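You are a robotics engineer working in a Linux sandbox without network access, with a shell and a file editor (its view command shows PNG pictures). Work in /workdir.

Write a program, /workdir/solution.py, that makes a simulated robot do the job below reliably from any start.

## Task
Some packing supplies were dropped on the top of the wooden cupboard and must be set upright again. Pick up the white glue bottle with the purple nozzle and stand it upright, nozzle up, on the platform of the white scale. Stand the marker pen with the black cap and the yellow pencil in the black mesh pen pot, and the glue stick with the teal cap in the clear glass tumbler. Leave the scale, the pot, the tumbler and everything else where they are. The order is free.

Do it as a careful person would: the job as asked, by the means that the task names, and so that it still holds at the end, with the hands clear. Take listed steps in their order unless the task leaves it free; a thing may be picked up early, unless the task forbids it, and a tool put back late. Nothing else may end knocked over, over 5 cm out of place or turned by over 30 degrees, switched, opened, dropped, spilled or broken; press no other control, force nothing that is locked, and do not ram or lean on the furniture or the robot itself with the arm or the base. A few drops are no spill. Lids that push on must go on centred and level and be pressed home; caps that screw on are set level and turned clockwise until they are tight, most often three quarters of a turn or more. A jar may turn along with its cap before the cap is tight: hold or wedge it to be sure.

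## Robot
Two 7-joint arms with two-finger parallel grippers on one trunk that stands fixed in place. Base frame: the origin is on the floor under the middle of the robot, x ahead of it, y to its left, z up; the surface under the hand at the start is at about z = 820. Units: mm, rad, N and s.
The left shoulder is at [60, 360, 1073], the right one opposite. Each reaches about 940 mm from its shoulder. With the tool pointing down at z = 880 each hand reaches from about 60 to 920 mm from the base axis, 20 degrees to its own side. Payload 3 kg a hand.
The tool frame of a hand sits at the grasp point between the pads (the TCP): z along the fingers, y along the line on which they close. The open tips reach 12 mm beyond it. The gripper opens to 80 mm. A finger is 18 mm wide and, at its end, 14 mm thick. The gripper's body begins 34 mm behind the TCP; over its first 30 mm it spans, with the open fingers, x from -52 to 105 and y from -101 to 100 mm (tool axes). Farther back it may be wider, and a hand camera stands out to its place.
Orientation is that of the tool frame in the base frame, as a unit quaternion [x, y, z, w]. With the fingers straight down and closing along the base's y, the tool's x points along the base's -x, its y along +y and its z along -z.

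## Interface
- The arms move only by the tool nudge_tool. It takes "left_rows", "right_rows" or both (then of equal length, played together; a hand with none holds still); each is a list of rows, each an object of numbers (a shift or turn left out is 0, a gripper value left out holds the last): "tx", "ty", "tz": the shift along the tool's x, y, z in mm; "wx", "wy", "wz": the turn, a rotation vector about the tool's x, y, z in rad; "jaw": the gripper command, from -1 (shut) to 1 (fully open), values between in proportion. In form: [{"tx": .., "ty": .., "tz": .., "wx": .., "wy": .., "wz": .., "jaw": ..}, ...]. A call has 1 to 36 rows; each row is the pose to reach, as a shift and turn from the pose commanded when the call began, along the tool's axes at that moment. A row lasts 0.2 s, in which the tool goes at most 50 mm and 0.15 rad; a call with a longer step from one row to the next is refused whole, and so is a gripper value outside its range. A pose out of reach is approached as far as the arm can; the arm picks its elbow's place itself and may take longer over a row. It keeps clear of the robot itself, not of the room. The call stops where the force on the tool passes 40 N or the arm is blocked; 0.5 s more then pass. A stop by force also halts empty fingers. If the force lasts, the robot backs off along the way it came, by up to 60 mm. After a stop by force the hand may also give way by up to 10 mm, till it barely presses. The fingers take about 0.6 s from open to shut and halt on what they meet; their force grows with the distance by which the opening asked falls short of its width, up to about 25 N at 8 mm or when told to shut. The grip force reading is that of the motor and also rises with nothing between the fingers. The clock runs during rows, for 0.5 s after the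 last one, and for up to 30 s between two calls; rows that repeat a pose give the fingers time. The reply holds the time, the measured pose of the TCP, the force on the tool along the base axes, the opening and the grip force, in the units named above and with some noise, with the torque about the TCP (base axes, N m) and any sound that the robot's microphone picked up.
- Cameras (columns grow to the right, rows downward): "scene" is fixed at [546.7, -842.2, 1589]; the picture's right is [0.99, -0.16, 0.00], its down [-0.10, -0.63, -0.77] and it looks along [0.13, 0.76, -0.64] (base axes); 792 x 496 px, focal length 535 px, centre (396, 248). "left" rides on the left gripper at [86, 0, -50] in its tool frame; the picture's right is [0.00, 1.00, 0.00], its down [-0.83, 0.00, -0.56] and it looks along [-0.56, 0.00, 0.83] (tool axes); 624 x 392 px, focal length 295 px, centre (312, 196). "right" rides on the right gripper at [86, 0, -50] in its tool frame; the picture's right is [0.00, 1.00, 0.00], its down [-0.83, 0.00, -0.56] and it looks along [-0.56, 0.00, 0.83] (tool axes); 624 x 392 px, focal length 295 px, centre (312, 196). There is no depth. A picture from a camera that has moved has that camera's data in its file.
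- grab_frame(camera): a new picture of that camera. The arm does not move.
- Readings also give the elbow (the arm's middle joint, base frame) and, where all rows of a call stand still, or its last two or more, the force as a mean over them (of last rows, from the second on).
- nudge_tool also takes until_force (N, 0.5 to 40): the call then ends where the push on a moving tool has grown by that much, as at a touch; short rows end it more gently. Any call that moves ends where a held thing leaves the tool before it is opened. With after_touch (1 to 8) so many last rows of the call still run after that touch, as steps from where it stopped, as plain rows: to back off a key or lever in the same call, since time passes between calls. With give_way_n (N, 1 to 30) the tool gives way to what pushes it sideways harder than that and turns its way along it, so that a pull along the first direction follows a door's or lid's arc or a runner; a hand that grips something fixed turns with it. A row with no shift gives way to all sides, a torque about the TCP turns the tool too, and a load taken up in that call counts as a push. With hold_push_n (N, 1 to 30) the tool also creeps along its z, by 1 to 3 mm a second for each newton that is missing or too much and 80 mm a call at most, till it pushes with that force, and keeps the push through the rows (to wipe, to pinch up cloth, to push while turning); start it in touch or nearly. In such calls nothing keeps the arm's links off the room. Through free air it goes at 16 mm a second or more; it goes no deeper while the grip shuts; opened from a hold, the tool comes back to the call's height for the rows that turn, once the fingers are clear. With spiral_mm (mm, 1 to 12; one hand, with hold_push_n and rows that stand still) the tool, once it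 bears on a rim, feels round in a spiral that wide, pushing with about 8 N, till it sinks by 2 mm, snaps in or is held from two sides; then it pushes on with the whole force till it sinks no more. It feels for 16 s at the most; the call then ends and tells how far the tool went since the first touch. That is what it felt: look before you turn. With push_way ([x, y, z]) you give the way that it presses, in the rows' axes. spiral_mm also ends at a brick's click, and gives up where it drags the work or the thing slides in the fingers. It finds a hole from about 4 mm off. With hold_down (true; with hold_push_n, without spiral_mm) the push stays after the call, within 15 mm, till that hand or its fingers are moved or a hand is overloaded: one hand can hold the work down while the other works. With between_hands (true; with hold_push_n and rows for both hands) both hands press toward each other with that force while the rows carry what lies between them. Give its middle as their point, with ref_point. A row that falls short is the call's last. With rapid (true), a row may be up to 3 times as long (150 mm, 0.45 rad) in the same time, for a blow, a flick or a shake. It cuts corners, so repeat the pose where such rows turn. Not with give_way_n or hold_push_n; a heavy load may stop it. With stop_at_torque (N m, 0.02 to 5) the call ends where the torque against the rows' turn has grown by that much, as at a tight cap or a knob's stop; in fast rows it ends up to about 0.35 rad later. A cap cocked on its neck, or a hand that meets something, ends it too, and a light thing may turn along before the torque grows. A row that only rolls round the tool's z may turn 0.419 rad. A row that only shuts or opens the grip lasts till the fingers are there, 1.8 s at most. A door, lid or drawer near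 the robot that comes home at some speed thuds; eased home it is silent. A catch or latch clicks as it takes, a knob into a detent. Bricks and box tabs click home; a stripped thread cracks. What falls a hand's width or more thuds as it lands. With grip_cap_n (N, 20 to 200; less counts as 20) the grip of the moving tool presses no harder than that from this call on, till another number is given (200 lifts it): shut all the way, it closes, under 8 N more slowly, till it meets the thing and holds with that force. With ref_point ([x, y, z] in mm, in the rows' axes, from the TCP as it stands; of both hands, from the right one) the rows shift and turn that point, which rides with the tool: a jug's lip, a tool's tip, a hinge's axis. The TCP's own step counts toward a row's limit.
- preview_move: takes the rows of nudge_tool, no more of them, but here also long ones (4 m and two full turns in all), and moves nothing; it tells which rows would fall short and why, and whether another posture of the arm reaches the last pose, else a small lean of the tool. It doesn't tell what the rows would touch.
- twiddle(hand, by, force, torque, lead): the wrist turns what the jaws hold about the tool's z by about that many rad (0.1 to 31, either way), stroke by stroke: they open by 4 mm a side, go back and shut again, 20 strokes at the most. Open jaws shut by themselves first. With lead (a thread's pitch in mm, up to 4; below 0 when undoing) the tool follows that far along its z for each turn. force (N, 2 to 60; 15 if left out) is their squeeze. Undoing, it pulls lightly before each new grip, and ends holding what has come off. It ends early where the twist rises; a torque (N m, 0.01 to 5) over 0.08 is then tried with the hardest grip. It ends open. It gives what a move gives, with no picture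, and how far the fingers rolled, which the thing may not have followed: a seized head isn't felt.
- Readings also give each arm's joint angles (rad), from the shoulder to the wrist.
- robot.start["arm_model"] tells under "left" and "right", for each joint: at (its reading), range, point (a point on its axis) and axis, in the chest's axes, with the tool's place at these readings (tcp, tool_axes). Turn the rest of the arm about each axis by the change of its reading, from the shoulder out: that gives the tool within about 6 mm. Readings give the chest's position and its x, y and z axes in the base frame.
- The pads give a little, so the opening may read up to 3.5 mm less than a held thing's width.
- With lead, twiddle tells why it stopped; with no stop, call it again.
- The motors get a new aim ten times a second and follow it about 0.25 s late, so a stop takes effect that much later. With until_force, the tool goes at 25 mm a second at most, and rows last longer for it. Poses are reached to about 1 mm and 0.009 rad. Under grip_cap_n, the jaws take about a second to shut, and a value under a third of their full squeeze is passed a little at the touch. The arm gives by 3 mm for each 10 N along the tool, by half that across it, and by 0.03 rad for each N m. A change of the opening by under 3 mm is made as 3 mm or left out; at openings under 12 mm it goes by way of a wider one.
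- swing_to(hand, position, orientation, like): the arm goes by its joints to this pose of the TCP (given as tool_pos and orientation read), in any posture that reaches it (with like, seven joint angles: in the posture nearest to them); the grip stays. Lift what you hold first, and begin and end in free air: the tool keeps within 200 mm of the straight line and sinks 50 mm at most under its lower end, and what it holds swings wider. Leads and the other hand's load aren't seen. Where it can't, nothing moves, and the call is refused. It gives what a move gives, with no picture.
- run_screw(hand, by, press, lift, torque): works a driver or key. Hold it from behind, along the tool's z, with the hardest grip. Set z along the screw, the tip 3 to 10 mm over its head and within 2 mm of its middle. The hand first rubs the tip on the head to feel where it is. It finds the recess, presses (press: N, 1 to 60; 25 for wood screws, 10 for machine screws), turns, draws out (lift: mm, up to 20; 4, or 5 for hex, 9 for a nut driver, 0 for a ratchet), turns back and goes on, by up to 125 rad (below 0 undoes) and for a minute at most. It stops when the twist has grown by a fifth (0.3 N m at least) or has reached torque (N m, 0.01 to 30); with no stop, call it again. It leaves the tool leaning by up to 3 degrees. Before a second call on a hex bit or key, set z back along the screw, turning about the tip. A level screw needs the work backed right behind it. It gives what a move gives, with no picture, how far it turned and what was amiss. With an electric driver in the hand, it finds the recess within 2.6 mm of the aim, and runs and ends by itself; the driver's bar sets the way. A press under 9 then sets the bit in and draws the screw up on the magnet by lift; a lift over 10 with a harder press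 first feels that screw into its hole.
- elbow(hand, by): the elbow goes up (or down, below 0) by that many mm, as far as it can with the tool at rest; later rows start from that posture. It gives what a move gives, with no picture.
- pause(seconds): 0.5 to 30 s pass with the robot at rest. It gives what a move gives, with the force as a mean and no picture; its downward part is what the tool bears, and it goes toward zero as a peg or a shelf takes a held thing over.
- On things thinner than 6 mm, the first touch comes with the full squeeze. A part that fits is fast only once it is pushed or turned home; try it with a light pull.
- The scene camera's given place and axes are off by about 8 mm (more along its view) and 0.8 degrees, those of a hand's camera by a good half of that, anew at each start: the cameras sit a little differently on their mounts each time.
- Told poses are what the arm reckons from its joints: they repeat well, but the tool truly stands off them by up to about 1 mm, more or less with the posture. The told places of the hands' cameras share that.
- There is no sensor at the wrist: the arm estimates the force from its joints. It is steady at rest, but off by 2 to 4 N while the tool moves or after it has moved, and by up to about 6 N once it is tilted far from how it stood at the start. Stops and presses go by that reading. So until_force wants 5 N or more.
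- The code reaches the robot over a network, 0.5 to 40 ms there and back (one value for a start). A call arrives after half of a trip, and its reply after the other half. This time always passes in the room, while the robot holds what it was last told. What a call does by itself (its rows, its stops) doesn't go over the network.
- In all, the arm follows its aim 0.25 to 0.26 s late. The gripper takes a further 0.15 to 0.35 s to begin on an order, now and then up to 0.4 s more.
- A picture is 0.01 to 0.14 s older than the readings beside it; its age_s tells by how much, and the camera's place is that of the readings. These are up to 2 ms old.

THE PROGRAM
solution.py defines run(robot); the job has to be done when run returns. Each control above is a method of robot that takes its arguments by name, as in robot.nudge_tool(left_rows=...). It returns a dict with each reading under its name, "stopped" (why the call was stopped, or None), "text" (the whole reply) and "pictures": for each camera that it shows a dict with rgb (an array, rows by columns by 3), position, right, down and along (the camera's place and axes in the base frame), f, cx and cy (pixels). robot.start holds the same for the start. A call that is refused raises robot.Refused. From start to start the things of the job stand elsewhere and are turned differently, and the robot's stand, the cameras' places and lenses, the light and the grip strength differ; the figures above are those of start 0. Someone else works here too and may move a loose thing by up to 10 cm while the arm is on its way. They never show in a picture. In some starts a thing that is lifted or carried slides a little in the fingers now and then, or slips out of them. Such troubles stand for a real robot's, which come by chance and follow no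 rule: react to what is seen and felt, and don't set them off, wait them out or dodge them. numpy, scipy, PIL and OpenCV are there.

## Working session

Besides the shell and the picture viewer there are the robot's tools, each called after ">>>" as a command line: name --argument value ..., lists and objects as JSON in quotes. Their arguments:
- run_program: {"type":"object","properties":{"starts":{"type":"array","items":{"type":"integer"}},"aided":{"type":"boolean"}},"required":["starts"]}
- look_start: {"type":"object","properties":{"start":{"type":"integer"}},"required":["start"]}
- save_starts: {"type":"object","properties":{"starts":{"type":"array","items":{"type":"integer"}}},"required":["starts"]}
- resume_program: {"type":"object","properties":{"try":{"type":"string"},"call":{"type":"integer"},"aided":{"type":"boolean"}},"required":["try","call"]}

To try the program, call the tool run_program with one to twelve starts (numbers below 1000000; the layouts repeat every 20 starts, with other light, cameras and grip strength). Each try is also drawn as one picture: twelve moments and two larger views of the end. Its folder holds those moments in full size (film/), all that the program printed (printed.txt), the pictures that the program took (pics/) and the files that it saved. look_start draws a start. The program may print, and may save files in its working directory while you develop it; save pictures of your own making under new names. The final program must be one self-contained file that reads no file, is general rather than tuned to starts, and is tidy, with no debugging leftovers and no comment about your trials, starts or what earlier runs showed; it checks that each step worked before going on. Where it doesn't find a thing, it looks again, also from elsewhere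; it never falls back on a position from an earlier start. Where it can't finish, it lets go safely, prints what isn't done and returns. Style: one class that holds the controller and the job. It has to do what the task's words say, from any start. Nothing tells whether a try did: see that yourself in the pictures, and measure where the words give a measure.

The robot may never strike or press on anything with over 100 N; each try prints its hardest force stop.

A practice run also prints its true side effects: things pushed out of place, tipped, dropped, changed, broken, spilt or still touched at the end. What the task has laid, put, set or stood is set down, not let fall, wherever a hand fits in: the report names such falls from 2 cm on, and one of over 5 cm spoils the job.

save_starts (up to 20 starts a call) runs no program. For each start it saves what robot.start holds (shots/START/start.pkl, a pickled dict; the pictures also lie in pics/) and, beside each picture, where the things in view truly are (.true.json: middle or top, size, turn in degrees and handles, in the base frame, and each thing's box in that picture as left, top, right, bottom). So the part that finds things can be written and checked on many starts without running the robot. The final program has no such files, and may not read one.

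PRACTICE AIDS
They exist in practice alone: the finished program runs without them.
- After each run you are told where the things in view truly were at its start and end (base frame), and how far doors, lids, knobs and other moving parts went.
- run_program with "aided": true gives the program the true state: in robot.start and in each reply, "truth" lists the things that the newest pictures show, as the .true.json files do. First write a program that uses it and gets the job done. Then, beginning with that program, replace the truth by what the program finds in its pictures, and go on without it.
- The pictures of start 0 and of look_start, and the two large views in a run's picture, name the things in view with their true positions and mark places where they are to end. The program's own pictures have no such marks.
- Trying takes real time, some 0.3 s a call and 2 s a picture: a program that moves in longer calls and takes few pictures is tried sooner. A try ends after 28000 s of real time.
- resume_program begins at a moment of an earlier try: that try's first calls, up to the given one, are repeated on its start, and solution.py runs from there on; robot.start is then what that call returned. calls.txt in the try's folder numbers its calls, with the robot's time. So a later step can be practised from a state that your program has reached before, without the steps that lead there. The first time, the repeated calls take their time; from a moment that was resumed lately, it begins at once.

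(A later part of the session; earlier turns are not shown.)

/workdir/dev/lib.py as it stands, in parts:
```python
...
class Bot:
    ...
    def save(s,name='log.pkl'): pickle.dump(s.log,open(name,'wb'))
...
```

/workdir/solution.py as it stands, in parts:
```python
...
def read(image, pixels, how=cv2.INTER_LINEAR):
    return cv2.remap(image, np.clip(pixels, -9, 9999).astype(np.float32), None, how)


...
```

>>> run_program --starts '[307,308,309,310,311,312,313,314,315,316,317,318]'

```text
start 307: the program ran to its end; ended at 742 s after 428 calls; force stops 0; side effects: none; picture: runs/032_start307/film.png
truly, at the start (base frame, mm): craft glue bottle middle [790.0, -258.0, 841.0], turned -17.0 degrees; kitchen scale pan top [764.0, 350.0, 838.0], turned -90.0 degrees; glue stick middle [897.0, 550.0, 868.0], turned 65.0 degrees; tumbler middle [936.0, -217.0, 866.0], turned -43.0 degrees; pencil middle [767.0, 90.0, 824.0], turned 0.0 degrees; pen pot middle [740.0, -180.0, 869.0], turned 77.0 degrees; marker pen middle [670.0, 574.0, 829.0], turned 144.0 degrees; kitchen scale tare button middle [660.0, 295.0, 839.0], slid to -0.0 (shut 0.0, open 2.0); dispatch card middle [676.0, -40.0, 821.0], turned -85.0 degrees; lid middle [926.0, -410.0, 1030.0], turned 0.0 degrees; ball of twine middle [769.0, -424.0, 855.0], turned 0.0 degrees
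truly, at the end (base frame, mm): craft glue bottle middle [758.0, 348.0, 925.0], turned -19.0 degrees; kitchen scale pan top [764.0, 350.0, 838.0], turned -90.0 degrees; glue stick middle [934.0, -219.0, 880.0], turned 143.0 degrees; tumbler middle [936.0, -217.0, 866.0], turned -43.0 degrees; pencil middle [735.0, -198.0, 896.0], turned 112.0 degrees; pen pot middle [740.0, -180.0, 869.0], turned 77.0 degrees; marker pen middle [747.0, -195.0, 890.0], turned -65.0 degrees; kitchen scale tare button middle [660.0, 295.0, 839.0], slid to -0.0 (shut 0.0, open 2.0); ball of twine middle [769.0, -424.0, 855.0], turned 0.0 degrees; kitchen scale middle [746.0, 350.0, 829.0], turned -90.0 degrees
truly, parts that move: kitchen scale tare button slides from 0 (shut) to 2 (open) mm: -0 at the start, -0 to -0 on the way, -0 at the end; desk fan vanes turns from 0 (shut) to 180 (open) degrees: 0 at the start, 0 to 0 on the way, 0 at the end; desk fan speed dial turns from 0 (shut) to 120 (open) degrees: 0 at the start, 0 to 0 on the way, 0 at the end; top packing cupboard drawer slides from 0 (shut) to 348 (open) mm: 0 at the start, 0 to 0 on the way, 0 at the end; right packing cupboard door turns from 0 (shut) to 108 (open) degrees: 0 at the start, 0 to 0 on the way, 0 at the end; left packing cupboard door turns from 0 (shut) to 108 (open) degrees: 0 at the start, 0 to 0 on the way, 0 at the end
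Trouble with the glue stick: the glue stick slipped out of the fingers.
Trouble with the glue bottle: the glue bottle slipped out of the fingers.
Trouble with the marker: the marker slipped out of the fingers.

start 308: the program ran to its end; ended at 495 s after 273 calls; force stops 0; side effects: none; picture: runs/032_start308/film.png
truly, at the start (base frame, mm): craft glue bottle middle [746.0, -308.0, 841.0], turned -25.0 degrees; kitchen scale pan top [714.0, 300.0, 838.0], turned -90.0 degrees; glue stick middle [773.0, 466.0, 868.0], turned -89.0 degrees; tumbler middle [678.0, -276.0, 866.0], turned -40.0 degrees; pencil middle [717.0, 40.0, 824.0], turned 0.0 degrees; pen pot middle [840.0, -228.0, 869.0], turned 123.0 degrees; marker pen middle [624.0, 460.0, 829.0], turned 7.0 degrees; kitchen scale tare button middle [610.0, 245.0, 839.0], slid to -0.0 (shut 0.0, open 2.0); kitchen scale middle [696.0, 300.0, 829.0], turned -90.0 degrees; dispatch card middle [626.0, -90.0, 821.0], turned -85.0 degrees; rubber stamp middle [776.0, 100.0, 859.0], turned -90.0 degrees; dispatch card middle [616.0, 70.0, 821.0], turned -90.0 degrees
truly, at the end (base frame, mm): craft glue bottle middle [714.0, 299.0, 925.0], turned -23.0 degrees; kitchen scale pan top [714.0, 300.0, 838.0], turned -90.0 degrees; glue stick middle [675.0, -275.0, 880.0], turned -179.0 degrees; tumbler middle [678.0, -276.0, 866.0], turned -41.0 degrees; pencil middle [836.0, -210.0, 896.0], turned -111.0 degrees; pen pot middle [840.0, -228.0, 869.0], turned 123.0 degrees; marker pen middle [850.0, -215.0, 890.0], turned 60.0 degrees; ball of twine middle [719.0, -474.0, 855.0], turned 0.0 degrees; lid middle [876.0, -460.0, 1030.0], turned 0.0 degrees; kitchen scale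 tare button middle [610.0, 245.0, 839.0], slid to -0.0 (shut 0.0, open 2.0); kitchen scale middle [696.0, 300.0, 829.0], turned -90.0 degrees; desk fan vanes middle [801.0, 770.0, 1085.0], turned to 0.0 degrees (shut 0.0, open 180.0)
truly, parts that move: kitchen scale tare button slides from 0 (shut) to 2 (open) mm: -0 at the start, -0 to -0 on the way, -0 at the end; desk fan vanes turns from 0 (shut) to 180 (open) degrees: 0 at the start, 0 to 0 on the way, 0 at the end; desk fan speed dial turns from 0 (shut) to 120 (open) degrees: 0 at the start, 0 to 0 on the way, 0 at the end; top packing cupboard drawer slides from 0 (shut) to 348 (open) mm: 0 at the start, 0 to 0 on the way, 0 at the end

start 309: the program ran to its end; ended at 536 s after 305 calls; force stops 0; side effects: none; picture: runs/032_start309/film.png
truly, at the start (base frame, mm): craft glue bottle middle [768.0, -307.0, 841.0], turned 3.0 degrees; kitchen scale pan top [764.0, 300.0, 838.0], turned -90.0 degrees; glue stick middle [897.0, 593.0, 868.0], turned 71.0 degrees; tumbler middle [961.0, -271.0, 866.0], turned 74.0 degrees; pencil middle [767.0, 40.0, 824.0], turned 0.0 degrees; pen pot middle [765.0, -164.0, 869.0], turned 89.0 degrees; marker pen middle [805.0, 470.0, 829.0], turned -176.0 degrees; dispatch card middle [676.0, -90.0, 821.0], turned -85.0 degrees; kitchen scale tare button middle [660.0, 245.0, 839.0], slid to -0.0 (shut 0.0, open 2.0); dispatch card middle [666.0, 70.0, 821.0], turned -90.0 degrees; kitchen scale middle [746.0, 300.0, 829.0], turned -90.0 degrees; ink pad middle [876.0, -20.0, 828.0], turned -90.0 degrees; rubber stamp middle [826.0, 100.0, 859.0], turned -90.0 degrees
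truly, at the end (base frame, mm): craft glue bottle middle [763.0, 300.0, 925.0], turned -153.0 degrees; kitchen scale pan top [764.0, 300.0, 838.0], turned -90.0 degrees; glue stick middle [961.0, -271.0, 880.0], turned -51.0 degrees; tumbler middle [961.0, -271.0, 866.0], turned 74.0 degrees; pencil middle [780.0, -172.0, 895.0], turned 130.0 degrees; pen pot middle [766.0, -164.0, 869.0], turned 89.0 degrees; marker pen middle [773.0, -179.0, 890.0], turned -67.0 degrees; ball of twine middle [769.0, -474.0, 855.0], turned 0.0 degrees; kitchen scale tare button middle [660.0, 245.0, 839.0], slid to -0.0 (shut 0.0, open 2.0)
truly, parts that move: kitchen scale tare button slides from 0 (shut) to 2 (open) mm: -0 at the start, -0 to -0 on the way, -0 at the end; desk fan vanes turns from 0 (shut) to 180 (open) degrees: 0 at the start, 0 to 0 on the way, 0 at the end; desk fan speed dial turns from 0 (shut) to 120 (open) degrees: 0 at the start, 0 to 0 on the way, 0 at the end; top packing cupboard drawer slides from 0 (shut) to 348 (open) mm: 0 at the start, 0 to 0 on the way, 0 at the end

start 310: the program ran to its end; ended at 451 s after 254 calls; force stops 0; side effects: none; picture: runs/032_start310/film.png
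truly, at the start (base frame, mm): craft glue bottle middle [722.0, -379.0, 905.0], turned 2.0 degrees; kitchen scale pan top [714.0, 300.0, 838.0], turned -90.0 degrees; glue stick middle [630.0, 692.0, 868.0], turned -41.0 degrees; tumbler middle [718.0, -315.0, 866.0], turned -22.0 degrees; pencil middle [717.0, 40.0, 824.0], turned 0.0 degrees; pen pot middle [752.0, -173.0, 869.0], turned -166.0 degrees; marker pen middle [632.0, 554.0, 829.0], turned 22.0 degrees; kitchen scale tare button middle [610.0, 245.0, 839.0], slid to -0.0 (shut 0.0, open 2.0); dispatch card middle [626.0, -90.0, 821.0], turned -85.0 degrees; kitchen scale middle [696.0, 300.0, 829.0], turned -90.0 degrees; dispatch card middle [616.0, 70.0, 821.0], turned -90.0 degrees; rubber stamp middle [776.0, 100.0, 859.0], turned -90.0 degrees
truly, at the end (base frame, mm): craft glue bottle middle [715.0, 301.0, 925.0], turned -39.0 degrees; kitchen scale pan top [714.0, 300.0, 838.0], turned -90.0 degrees; glue stick middle [717.0, -313.0, 880.0], turned -162.0 degrees; tumbler middle [718.0, -314.0, 866.0], turned -22.0 degrees; pencil middle [753.0, -191.0, 896.0], turned 124.0 degrees; pen pot middle [752.0, -173.0, 869.0], turned -166.0 degrees; marker pen middle [764.0, -185.0, 890.0], turned -51.0 degrees; ball of twine middle [719.0, -474.0, 855.0], turned 0.0 degrees; lid middle [876.0, -460.0, 1030.0], turned 0.0 degrees; kitchen scale tare button middle [610.0, 245.0, 839.0], slid to -0.0 (shut 0.0, open 2.0); kitchen scale middle [696.0, 300.0, 829.0], turned -90.0 degrees; desk fan vanes middle [801.0, 770.0, 1085.0], turned to 0.0 degrees (shut 0.0, open 180.0)
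truly, parts that move: kitchen scale tare button slides from 0 (shut) to 2 (open) mm: -0 at the start, -0 to -0 on the way, -0 at the end; desk fan vanes turns from 0 (shut) to 180 (open) degrees: 0 at the start, 0 to 0 on the way, 0 at the end; desk fan speed dial turns from 0 (shut) to 120 (open) degrees: 0 at the start, 0 to 0 on the way, 0 at the end; top packing cupboard drawer slides from 0 (shut) to 348 (open) mm: 0 at the start, 0 to 0 on the way, 0 at the end

start 311: the program ran to its end; ended at 488 s after 269 calls; force stops 0; side effects: none; picture: runs/032_start311/film.png
truly, at the start (base frame, mm): craft glue bottle middle [720.0, -292.0, 895.0], turned 5.0 degrees; kitchen scale pan top [714.0, 350.0, 838.0], turned -90.0 degrees; glue stick middle [793.0, 493.0, 868.0], turned -103.0 degrees; tumbler middle [714.0, -218.0, 866.0], turned 130.0 degrees; pencil middle [717.0, 90.0, 824.0], turned 0.0 degrees; pen pot middle [838.0, -226.0, 869.0], turned -107.0 degrees; marker pen middle [549.0, 442.0, 829.0], turned -90.0 degrees; kitchen scale tare button middle [610.0, 295.0, 839.0], slid to -0.0 (shut 0.0, open 2.0); dispatch card middle [626.0, -40.0, 821.0], turned -85.0 degrees; kitchen scale middle [696.0, 350.0, 829.0], turned -90.0 degrees; lid middle [876.0, -410.0, 1030.0], turned 0.0 degrees; ball of twine middle [719.0, -424.0, 855.0], turned 0.0 degrees; dispatch card middle [616.0, 120.0, 821.0], turned -90.0 degrees; rubber stamp middle [776.0, 150.0, 859.0], turned -90.0 degrees; ink pad middle [826.0, 30.0, 828.0], turned -90.0 degrees; water bottle middle [876.0, -410.0, 926.0], turned 0.0 degrees
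truly, at the end (base frame, mm): craft glue bottle middle [712.0, 348.0, 925.0], turned -21.0 degrees; kitchen scale pan top [714.0, 350.0, 838.0], turned -90.0 degrees; glue stick middle [714.0, -217.0, 880.0], turned -119.0 degrees; tumbler middle [714.0, -218.0, 866.0], turned 130.0 degrees; pencil middle [841.0, -207.0, 896.0], turned -134.0 degrees; pen pot middle [838.0, -226.0, 869.0], turned -107.0 degrees; marker pen middle [852.0, -215.0, 890.0], turned 42.0 degrees; kitchen scale tare button middle [610.0, 295.0, 839.0], slid to -0.0 (shut 0.0, open 2.0); ball of twine middle [719.0, -424.0, 855.0], turned 0.0 degrees; kitchen scale middle [696.0, 350.0, 829.0], turned -90.0 degrees; lid middle [876.0, -410.0, 1030.0], turned 0.0 degrees
truly, parts that move: kitchen scale tare button slides from 0 (shut) to 2 (open) mm: -0 at the start, -0 to -0 on the way, -0 at the end; desk fan vanes turns from 0 (shut) to 180 (open) degrees: 0 at the start, 0 to 0 on the way, 0 at the end; desk fan speed dial turns from 0 (shut) to 120 (open) degrees: 0 at the start, 0 to 0 on the way, 0 at the end; top packing cupboard drawer slides from 0 (shut) to 348 (open) mm: 0 at the start, 0 to 0 on the way, 0 at the end

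start 312: the program ran to its end; ended at 477 s after 256 calls; force stops 0; side effects: none; picture: runs/032_start312/film.png
truly, at the start (base frame, mm): craft glue bottle middle [734.0, -424.0, 906.0], turned -9.0 degrees; kitchen scale pan top [714.0, 250.0, 838.0], turned -90.0 degrees; glue stick middle [666.0, 460.0, 868.0], turned -99.0 degrees; tumbler middle [727.0, -361.0, 866.0], turned 134.0 degrees; pencil middle [717.0, -10.0, 824.0], turned 0.0 degrees; pen pot middle [865.0, -187.0, 869.0], turned 76.0 degrees; marker pen middle [562.0, 471.0, 829.0], turned -105.0 degrees; kitchen scale tare button middle [610.0, 195.0, 839.0], slid to -0.0 (shut 0.0, open 2.0); kitchen scale middle [696.0, 250.0, 829.0], turned -90.0 degrees; dispatch card middle [626.0, -140.0, 821.0], turned -85.0 degrees
truly, at the end (base frame, mm): craft glue bottle middle [713.0, 250.0, 925.0], turned 0.0 degrees; kitchen scale pan top [714.0, 250.0, 838.0], turned -90.0 degrees; glue stick middle [727.0, -361.0, 880.0], turned 114.0 degrees; tumbler middle [727.0, -360.0, 866.0], turned 134.0 degrees; pencil middle [884.0, -183.0, 897.0], turned -132.0 degrees; pen pot middle [865.0, -187.0, 869.0], turned 76.0 degrees; marker pen middle [875.0, -174.0, 890.0], turned 50.0 degrees; ball of twine middle [719.0, -524.0, 855.0], turned 0.0 degrees; desk fan vanes middle [801.0, 720.0, 1085.0], turned to 0.0 degrees (shut 0.0, open 180.0); lid middle [876.0, -510.0, 1030.0], turned 0.0 degrees; kitchen scale tare button middle [610.0, 195.0, 839.0], slid to -0.0 (shut 0.0, open 2.0)
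truly, parts that move: kitchen scale tare button slides from 0 (shut) to 2 (open) mm: -0 at the start, -0 to -0 on the way, -0 at the end; desk fan vanes turns from 0 (shut) to 180 (open) degrees: 0 at the start, 0 to 0 on the way, 0 at the end; desk fan speed dial turns from 0 (shut) to 120 (open) degrees: 0 at the start, 0 to 0 on the way, 0 at the end; top packing cupboard drawer slides from 0 (shut) to 348 (open) mm: 0 at the start, 0 to 0 on the way, 0 at the end

start 313: the program ran to its end; ended at 521 s after 277 calls; force stops 0; side effects: none; picture: runs/032_start313/film.png
truly, at the start (base frame, mm): craft glue bottle middle [716.0, -456.0, 841.0], turned 10.0 degrees; kitchen scale pan top [714.0, 150.0, 838.0], turned -90.0 degrees; glue stick middle [582.0, 446.0, 868.0], turned -73.0 degrees; tumbler middle [767.0, -402.0, 866.0], turned -112.0 degrees; pencil middle [717.0, -110.0, 824.0], turned 0.0 degrees; pen pot middle [940.0, -332.0, 869.0], turned -40.0 degrees; marker pen middle [612.0, 387.0, 829.0], turned -164.0 degrees; kitchen scale middle [696.0, 150.0, 829.0], turned -90.0 degrees; kitchen scale tare button middle [610.0, 95.0, 839.0], slid to -0.0 (shut 0.0, open 2.0); dispatch card middle [626.0, -240.0, 821.0], turned -85.0 degrees; desk fan vanes middle [801.0, 620.0, 1085.0], turned to 0.0 degrees (shut 0.0, open 180.0); tape dispenser middle [906.0, 330.0, 856.0], turned -90.0 degrees; rubber stamp middle [776.0, -50.0, 859.0], turned -90.0 degrees; desk fan plug middle [988.0, 440.0, 990.0], turned -90.0 degrees
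truly, at the end (base frame, mm): craft glue bottle middle [713.0, 151.0, 925.0], turned -13.0 degrees; kitchen scale pan top [714.0, 150.0, 838.0], turned -90.0 degrees; glue stick middle [769.0, -403.0, 880.0], turned -147.0 degrees; tumbler middle [767.0, -402.0, 866.0], turned -112.0 degrees; pencil middle [946.0, -349.0, 896.0], turned 140.0 degrees; pen pot middle [940.0, -332.0, 869.0], turned -40.0 degrees; marker pen middle [958.0, -332.0, 890.0], turned 2.0 degrees; desk fan vanes middle [801.0, 620.0, 1085.0], turned to 0.0 degrees (shut 0.0, open 180.0); ball of twine middle [719.0, -624.0, 855.0], turned 0.0 degrees; lid middle [876.0, -610.0, 1030.0], turned 0.0 degrees; dispatch card middle [626.0, -240.0, 821.0], turned -85.0 degrees; desk fan speed dial middle [773.0, 613.0, 867.0], turned to 0.0 degrees (shut 0.0, open 120.0)
truly, parts that move: kitchen scale tare button slides from 0 (shut) to 2 (open) mm: -0 at the start, -0 to -0 on the way, -0 at the end; desk fan vanes turns from 0 (shut) to 180 (open) degrees: 0 at the start, 0 to 0 on the way, 0 at the end; desk fan speed dial turns from 0 (shut) to 120 (open) degrees: 0 at the start, 0 to 0 on the way, 0 at the end; top packing cupboard drawer slides from 0 (shut) to 348 (open) mm: 0 at the start, 0 to 0 on the way, 0 at the end; left packing cupboard door turns from 0 (shut) to 108 (open) degrees: 0 at the start, 0 to 0 on the way, 0 at the end

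start 314: the program ran to its end; ended at 551 s after 311 calls; force stops 0; side effects: none; picture: runs/032_start314/film.png
truly, at the start (base frame, mm): craft glue bottle middle [718.0, -359.0, 841.0], turned 2.0 degrees; kitchen scale pan top [714.0, 250.0, 838.0], turned -90.0 degrees; glue stick middle [966.0, 374.0, 868.0], turned 57.0 degrees; tumbler middle [789.0, -321.0, 866.0], turned -15.0 degrees; pencil middle [717.0, -10.0, 824.0], turned 0.0 degrees; pen pot middle [820.0, -192.0, 869.0], turned 64.0 degrees; marker pen middle [620.0, 507.0, 829.0], turned 142.0 degrees; dispatch card middle [626.0, -140.0, 821.0], turned -85.0 degrees; kitchen scale tare button middle [610.0, 195.0, 839.0], slid to -0.0 (shut 0.0, open 2.0); dispatch card middle [616.0, 20.0, 821.0], turned -90.0 degrees
truly, at the end (base frame, mm): craft glue bottle middle [713.0, 248.0, 925.0], turned -81.0 degrees; kitchen scale pan top [714.0, 250.0, 838.0], turned -90.0 degrees; glue stick middle [788.0, -321.0, 880.0], turned 34.0 degrees; tumbler middle [789.0, -321.0, 866.0], turned -15.0 degrees; pencil middle [834.0, -203.0, 895.0], turned 168.0 degrees; pen pot middle [820.0, -192.0, 869.0], turned 64.0 degrees; marker pen middle [825.0, -189.0, 886.0], turned -14.0 degrees; ball of twine middle [719.0, -524.0, 855.0], turned 0.0 degrees; desk fan vanes middle [801.0, 720.0, 1085.0], turned to 0.0 degrees (shut 0.0, open 180.0); lid middle [876.0, -510.0, 1030.0], turned 0.0 degrees; kitchen scale tare button middle [610.0, 195.0, 839.0], slid to -0.0 (shut 0.0, open 2.0)
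truly, parts that move: kitchen scale tare button slides from 0 (shut) to 2 (open) mm: -0 at the start, -0 to -0 on the way, -0 at the end; desk fan vanes turns from 0 (shut) to 180 (open) degrees: 0 at the start, 0 to 0 on the way, 0 at the end; desk fan speed dial turns from 0 (shut) to 120 (open) degrees: 0 at the start, 0 to 0 on the way, 0 at the end

start 315: the program ran to its end; ended at 548 s after 285 calls; force stops 0; side effects: none; picture: runs/032_start315/film.png
truly, at the start (base frame, mm): craft glue bottle middle [718.0, -459.0, 841.0], turned 2.0 degrees; kitchen scale pan top [714.0, 150.0, 838.0], turned -90.0 degrees; glue stick middle [844.0, 225.0, 868.0], turned -97.0 degrees; tumbler middle [777.0, -417.0, 866.0], turned -79.0 degrees; pencil middle [717.0, -110.0, 824.0], turned 0.0 degrees; pen pot middle [939.0, -397.0, 869.0], turned -173.0 degrees; marker pen middle [608.0, 566.0, 829.0], turned -158.0 degrees; kitchen scale tare button middle [610.0, 95.0, 839.0], slid to -0.0 (shut 0.0, open 2.0); kitchen scale middle [696.0, 150.0, 829.0], turned -90.0 degrees; dispatch card middle [626.0, -240.0, 821.0], turned -85.0 degrees; dispatch card middle [616.0, -80.0, 821.0], turned -90.0 degrees; rubber stamp middle [776.0, -50.0, 859.0], turned -90.0 degrees
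truly, at the end (base frame, mm): craft glue bottle middle [712.0, 152.0, 925.0], turned -93.0 degrees; kitchen scale pan top [714.0, 150.0, 838.0], turned -90.0 degrees; glue stick middle [777.0, -417.0, 880.0], turned 144.0 degrees; tumbler middle [777.0, -417.0, 866.0], turned -79.0 degrees; pencil middle [950.0, -410.0, 894.0], turned 126.0 degrees; pen pot middle [941.0, -398.0, 869.0], turned -173.0 degrees; marker pen middle [933.0, -415.0, 891.0], turned -90.0 degrees; desk fan vanes middle [801.0, 620.0, 1085.0], turned to 0.0 degrees (shut 0.0, open 180.0); ball of twine middle [719.0, -624.0, 855.0], turned 0.0 degrees; lid middle [876.0, -610.0, 1030.0], turned 0.0 degrees; dispatch card middle [626.0, -240.0, 821.0], turned -85.0 degrees; desk fan speed dial middle [773.0, 613.0, 867.0], turned to 0.0 degrees (shut 0.0, open 120.0)
truly, parts that move: kitchen scale tare button slides from 0 (shut) to 2 (open) mm: -0 at the start, -0 to -0 on the way, -0 at the end; desk fan vanes turns from 0 (shut) to 180 (open) degrees: 0 at the start, 0 to 0 on the way, 0 at the end; desk fan speed dial turns from 0 (shut) to 120 (open) degrees: 0 at the start, 0 to 0 on the way, 0 at the end; left packing cupboard door turns from 0 (shut) to 108 (open) degrees: 0 at the start, 0 to 0 on the way, 0 at the end; top packing cupboard drawer slides from 0 (shut) to 348 (open) mm: 0 at the start, 0 to 0 on the way, 0 at the end
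Trouble with the marker: the marker slipped out of the fingers.

start 316: the program ran to its end; ended at 626 s after 357 calls; force stops 0; side effects: none; picture: runs/032_start316/film.png
truly, at the start (base frame, mm): craft glue bottle middle [718.0, -559.0, 841.0], turned 2.0 degrees; kitchen scale pan top [714.0, 50.0, 838.0], turned -90.0 degrees; glue stick middle [965.0, 288.0, 868.0], turned -107.0 degrees; tumbler middle [627.0, -542.0, 866.0], turned 91.0 degrees; pencil middle [717.0, -210.0, 824.0], turned 0.0 degrees; pen pot middle [780.0, -475.0, 869.0], turned 73.0 degrees; marker pen middle [642.0, 348.0, 829.0], turned 65.0 degrees; dispatch card middle [626.0, -340.0, 821.0], turned -85.0 degrees; kitchen scale tare button middle [610.0, -5.0, 839.0], slid to -0.0 (shut 0.0, open 2.0); kitchen scale middle [696.0, 50.0, 829.0], turned -90.0 degrees; dispatch card middle [616.0, -180.0, 821.0], turned -90.0 degrees
truly, at the end (base frame, mm): craft glue bottle middle [716.0, 50.0, 925.0], turned -106.0 degrees; kitchen scale pan top [714.0, 50.0, 838.0], turned -90.0 degrees; glue stick middle [627.0, -543.0, 880.0], turned -141.0 degrees; tumbler middle [627.0, -542.0, 866.0], turned 91.0 degrees; pencil middle [775.0, -458.0, 896.0], turned -104.0 degrees; pen pot middle [780.0, -475.0, 869.0], turned 73.0 degrees; marker pen middle [788.0, -461.0, 890.0], turned 66.0 degrees; desk fan vanes middle [801.0, 520.0, 1085.0], turned to 0.0 degrees (shut 0.0, open 180.0); dispatch card middle [626.0, -340.0, 821.0], turned -85.0 degrees; desk fan speed dial middle [773.0, 513.0, 867.0], turned to 0.0 degrees (shut 0.0, open 120.0); desk fan middle [841.0, 531.0, 1019.0], turned -75.0 degrees
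truly, parts that move: kitchen scale tare button slides from 0 (shut) to 2 (open) mm: -0 at the start, -0 to -0 on the way, -0 at the end; desk fan vanes turns from 0 (shut) to 180 (open) degrees: 0 at the start, 0 to 0 on the way, 0 at the end; desk fan speed dial turns from 0 (shut) to 120 (open) degrees: 0 at the start, 0 to 0 on the way, 0 at the end; top packing cupboard drawer slides from 0 (shut) to 348 (open) mm: 0 at the start, 0 to 0 on the way, 0 at the end

start 317: the program ran to its end; ended at 782 s after 403 calls; force stops 0; side effects: none; picture: runs/032_start317/film.png
truly, at the start (base frame, mm): craft glue bottle middle [718.0, -359.0, 841.0], turned 2.0 degrees; kitchen scale pan top [714.0, 250.0, 838.0], turned -90.0 degrees; glue stick middle [897.0, 284.0, 868.0], turned -34.0 degrees; tumbler middle [953.0, -340.0, 866.0], turned -135.0 degrees; pencil middle [717.0, -10.0, 824.0], turned 0.0 degrees; pen pot middle [633.0, -256.0, 869.0], turned 164.0 degrees; marker pen middle [658.0, 489.0, 829.0], turned 129.0 degrees; kitchen scale tare button middle [610.0, 195.0, 839.0], slid to -0.0 (shut 0.0, open 2.0); kitchen scale middle [696.0, 250.0, 829.0], turned -90.0 degrees; lid middle [876.0, -510.0, 1030.0], turned 0.0 degrees; dispatch card middle [626.0, -140.0, 821.0], turned -85.0 degrees; ball of twine middle [719.0, -524.0, 855.0], turned 0.0 degrees
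truly, at the end (base frame, mm): craft glue bottle middle [713.0, 248.0, 925.0], turned -84.0 degrees; kitchen scale pan top [714.0, 250.0, 838.0], turned -90.0 degrees; glue stick middle [954.0, -340.0, 880.0], turned -10.0 degrees; tumbler middle [953.0, -340.0, 866.0], turned -135.0 degrees; pencil middle [638.0, -271.0, 895.0], turned 96.0 degrees; pen pot middle [633.0, -256.0, 869.0], turned 164.0 degrees; marker pen middle [628.0, -278.0, 891.0], turned -102.0 degrees; ball of twine middle [719.0, -524.0, 855.0], turned 0.0 degrees; desk fan vanes middle [801.0, 720.0, 1085.0], turned to 0.0 degrees (shut 0.0, open 180.0); lid middle [876.0, -510.0, 1030.0], turned 0.0 degrees; kitchen scale tare button middle [610.0, 195.0, 839.0], slid to -0.0 (shut 0.0, open 2.0)
truly, parts that move: kitchen scale tare button slides from 0 (shut) to 2 (open) mm: -0 at the start, -0 to -0 on the way, -0 at the end; desk fan vanes turns from 0 (shut) to 180 (open) degrees: 0 at the start, 0 to 0 on the way, 0 at the end; desk fan speed dial turns from 0 (shut) to 120 (open) degrees: 0 at the start, 0 to 0 on the way, 0 at the end; top packing cupboard drawer slides from 0 (shut) to 348 (open) mm: 0 at the start, 0 to 0 on the way, 0 at the end
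Trouble with the glue stick: the glue stick slipped out of the fingers.
Trouble with the glue stick: the left hand did not get there: stopped in row 5 (left hand): the held thing left the tool; the commanded pose is now the measured one.
Trouble with the marker: the right arm found no way out.

start 318: the program ran to its end; ended at 453 s after 248 calls; force stops 0; side effects: none; picture: runs/032_start318/film.png
truly, at the start (base frame, mm): craft glue bottle middle [718.0, -359.0, 841.0], turned 2.0 degrees; kitchen scale pan top [714.0, 250.0, 838.0], turned -90.0 degrees; glue stick middle [635.0, 545.0, 868.0], turned 39.0 degrees; tumbler middle [922.0, -388.0, 866.0], turned 125.0 degrees; pencil middle [717.0, -10.0, 824.0], turned 0.0 degrees; pen pot middle [883.0, -213.0, 869.0], turned -88.0 degrees; marker pen middle [655.0, 419.0, 829.0], turned -150.0 degrees; dispatch card middle [626.0, -140.0, 821.0], turned -85.0 degrees; kitchen scale tare button middle [610.0, 195.0, 839.0], slid to -0.0 (shut 0.0, open 2.0); kitchen scale middle [696.0, 250.0, 829.0], turned -90.0 degrees; dispatch card middle [616.0, 20.0, 821.0], turned -90.0 degrees; rubber stamp middle [776.0, 50.0, 859.0], turned -90.0 degrees; ink pad middle [826.0, -70.0, 828.0], turned -90.0 degrees
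truly, at the end (base frame, mm): craft glue bottle middle [711.0, 251.0, 925.0], turned -83.0 degrees; kitchen scale pan top [714.0, 250.0, 838.0], turned -90.0 degrees; glue stick middle [921.0, -388.0, 880.0], turned -109.0 degrees; tumbler middle [922.0, -388.0, 866.0], turned 126.0 degrees; pencil middle [899.0, -207.0, 895.0], turned -134.0 degrees; pen pot middle [883.0, -213.0, 869.0], turned -88.0 degrees; marker pen middle [890.0, -199.0, 890.0], turned 63.0 degrees; ball of twine middle [719.0, -524.0, 855.0], turned 0.0 degrees; lid middle [876.0, -510.0, 1030.0], turned 0.0 degrees; kitchen scale tare button middle [610.0, 195.0, 839.0], slid to -0.0 (shut 0.0, open 2.0)
truly, parts that move: kitchen scale tare button slides from 0 (shut) to 2 (open) mm: -0 at the start, -0 to -0 on the way, -0 at the end; desk fan vanes turns from 0 (shut) to 180 (open) degrees: 0 at the start, 0 to 0 on the way, 0 at the end; desk fan speed dial turns from 0 (shut) to 120 (open) degrees: 0 at the start, 0 to 0 on the way, 0 at the end
```

```bash
cd /workdir; cmp solution.py dev/bak/sol_032.py && echo "solution.py = sol_032"; ls runs/032_start317/film; for s in 307 308 309 310 311 312 313 314 315 316 317 318; do echo "$s: $(grep -c . runs/032_start$s/printed.txt) lines, not done: $(grep -c 'Not done' runs/032_start$s/printed.txt)"; done
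```

```text
solution.py = sol_032
00_0s.png
01_29s.png
02_51s.png
03_115s.png
04_148s.png
05_186s.png
06_237s.png
07_296s.png
08_370s.png
09_523s.png
10_660s.png
11_782s.png
307: 3 lines, not done: 0
308: 0 lines, not done: 0
309: 0 lines, not done: 0
310: 0 lines, not done: 0
311: 0 lines, not done: 0
312: 0 lines, not done: 0
313: 0 lines, not done: 0
314: 0 lines, not done: 0
315: 1 lines, not done: 0
316: 0 lines, not done: 0
317: 3 lines, not done: 0
318: 0 lines, not done: 0
```

View /workdir/runs/032_start317/film.png

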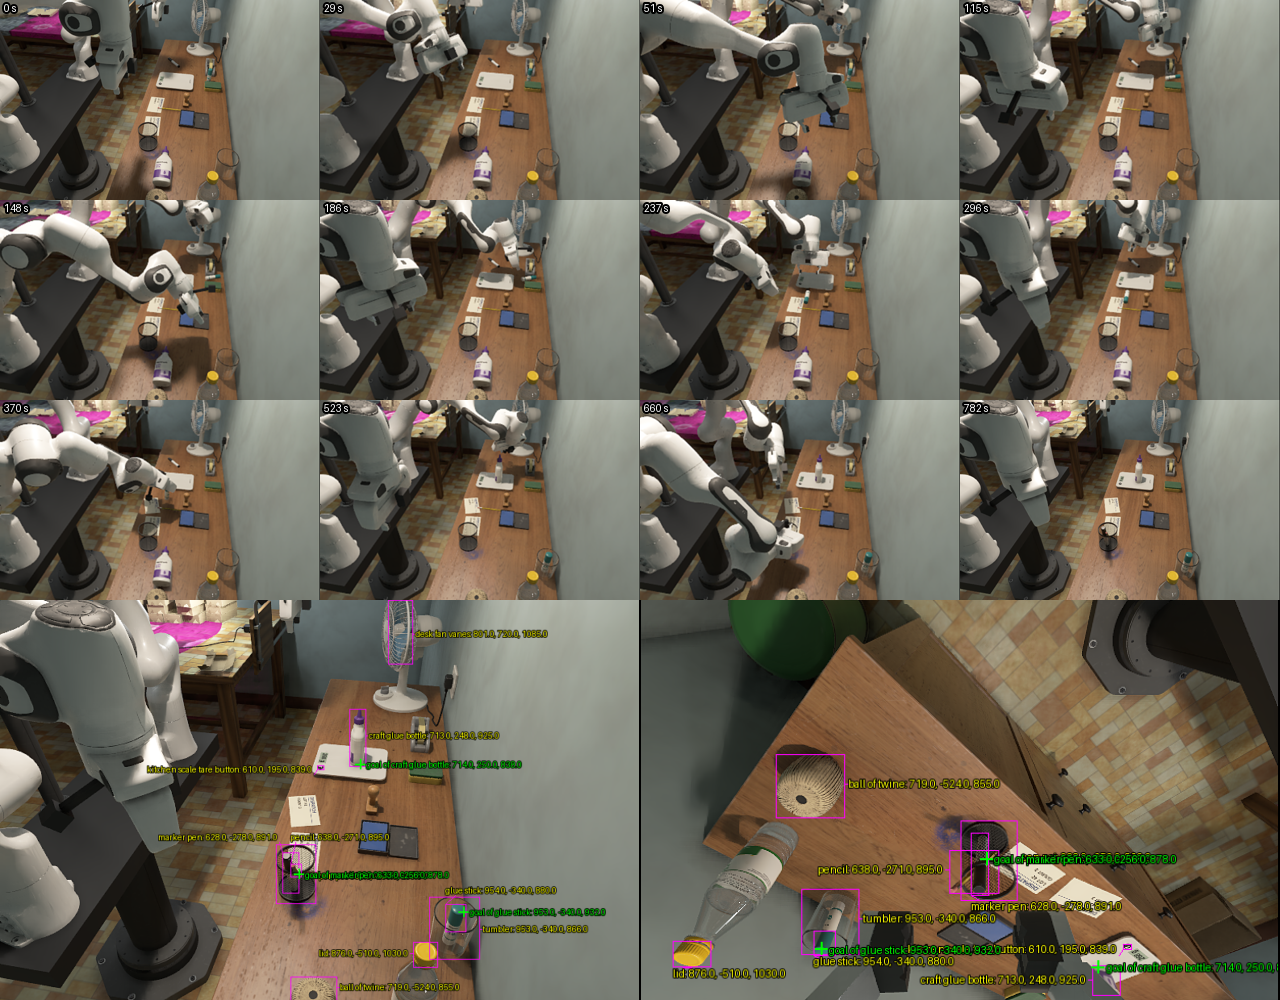

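View /workdir/runs/032_start307/film.png

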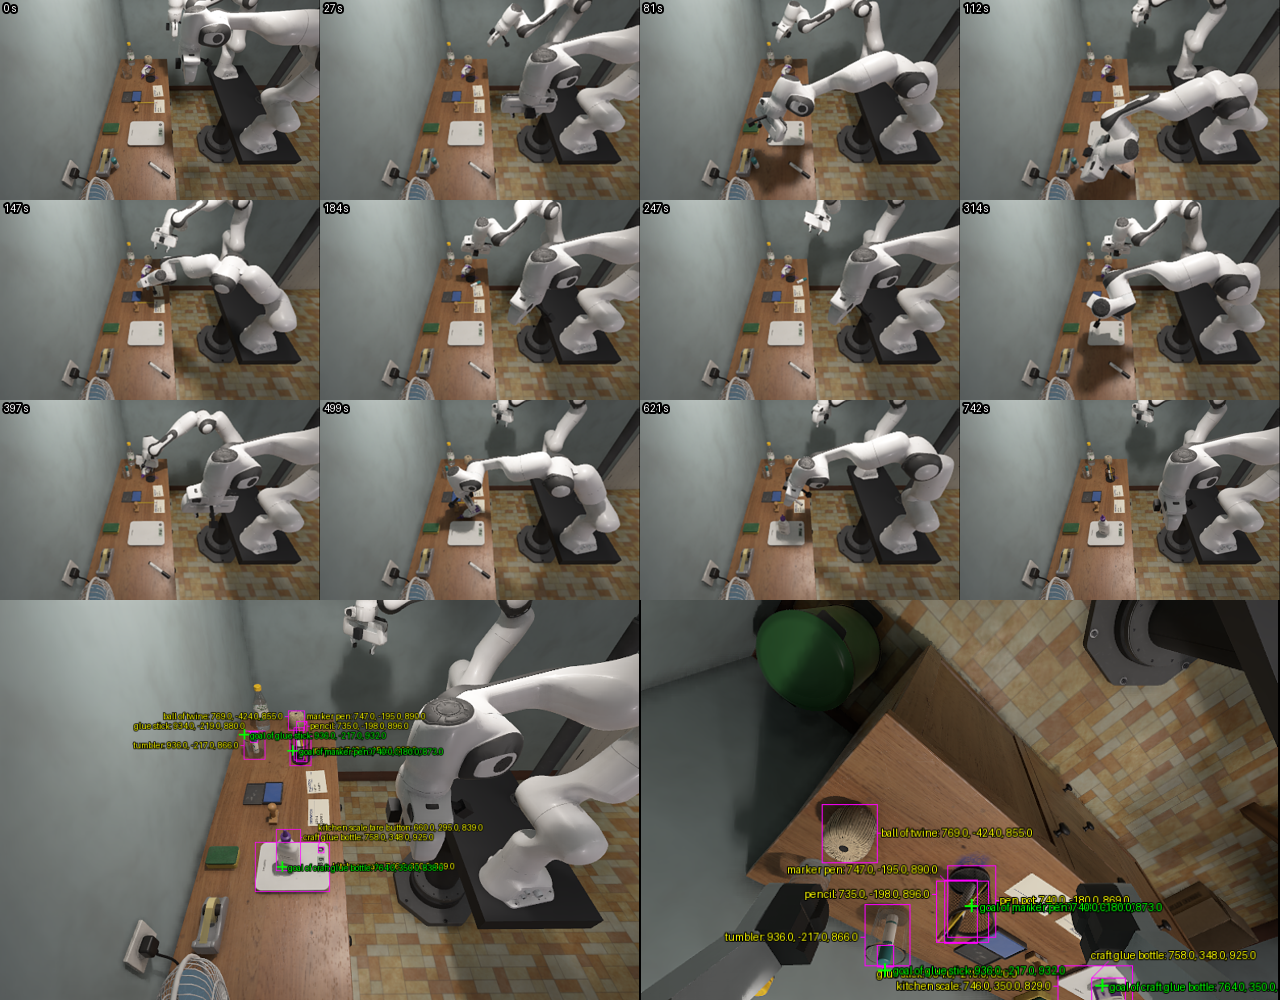

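```bash
cd /workdir; python - <<'EOF'
from PIL import Image, ImageDraw
import glob
S=[308,309,310,311,312,313,314,315,316,318]
sheet=Image.new('RGB',(4*480,3*300))
for i,s in enumerate(S):
    im=Image.open(sorted(glob.glob(f'runs/032_start{s}/film/11_*'))[0]).convert('RGB').resize((480,300),Image.LANCZOS)
    ImageDraw.Draw(im).text((4,4),str(s),fill='yellow'); sheet.paste(im,(i%4*480,i//4*300))
sheet.save('view/ends032.png')
EOF
grep -c '^class ' solution.py; grep -nE 'open\(|pickle|truth|import os|import sys|np\.load|imread|imwrite|TODO|debug' solution.py; grep -n 'print(' solution.py; grep -niE '#.*(trial|start [0-9]|layout|earlier run)' solution.py
python - <<'EOF'
import ast,re
src=open('/workdir/solution.py').read(); t=ast.parse(src); names=set()
for n in ast.walk(t):
    if isinstance(n,ast.FunctionDef): names.add(n.name)
for n in t.body:
    if isinstance(n,ast.Assign):
        names|={x.id for g in n.targets for x in ast.walk(g) if isinstance(x,ast.Name)}
    if isinstance(n,(ast.Import,ast.ImportFrom)): names|={a.asname or a.name for a in n.names}
print('unused:',[n for n in names if len(re.findall(r'\b'+n+r'\b',src))<2], 'lines',src.count('\n'))
EOF
diff dev/bak/sol_028.py solution.py | grep -c '^[<>]'; grep -n "def find_paper" -A22 solution.py
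```

```text
1
1940:                print(f"Trouble with the {moving}: {trouble}.")
1962:            print(f"The cupboard could not be surveyed: {trouble}.")
1970:                print(f"Not done: the {name} is not in its place at the {home}.")
unused: ['__init__'] lines 1974
112
801:def find_paper(views, z):
802-    """Over the cells of the top: how much paper lies there. What is set down on paper may drag it along."""
803-    views = [altered(view, clear=view.clear * (1 - view.known)) for view in views]
804-    return cv2.GaussianBlur(level_map(views, [WHITE], level_grid(z, CELL))[0], (0, 0), 1.5)
805-
806-
807-def nearby_median(value, sure):
808-    """At each pixel the median of value nearby, taken from the sure pixels."""
809-    filled = np.where(sure > 0.5, value, nearby_mean(value, sure))
810-    low, span = filled.min(), np.ptp(filled) / 255 + 1e-6
811-    return cv2.medianBlur(((filled - low) / span).astype(np.uint8), 71) * span + low
812-
813-
814-def backdrop(view, world, flat):
815-    """For each pixel of a view: 1 where it shows the bare top or wall, -1 where it shows a strange thing, else 0."""
816-    spot = on_level(view, np.moveaxis(np.indices(view.clear.shape)[::-1], 0, -1), world.z)
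817-    x, y = spot[..., 0], spot[..., 1]
818-    inset = np.minimum(world.x[1] - x, np.minimum(y - world.y[0], world.y[1] - y))
819-    on_top, on_wall = (x > world.x[0]) & (inset > 8), (x > world.x[0]) & (inset < -8)
820-    light, red, blue = cv2.split(cv2.GaussianBlur(tones_of(view, [LIGHT, RED, BLUE]), (0, 0), 1.0))
821-    sure = view.clear * on_top * ramp(tones_of(view, WOOD), 0.7, 1)
822-    odd = (red - blue < 0.78 * nearby_median(red - blue, sure)) | (blue < -0.55)
823-    detail = np.abs(light - cv2.GaussianBlur(light, (0, 0), 2))
```

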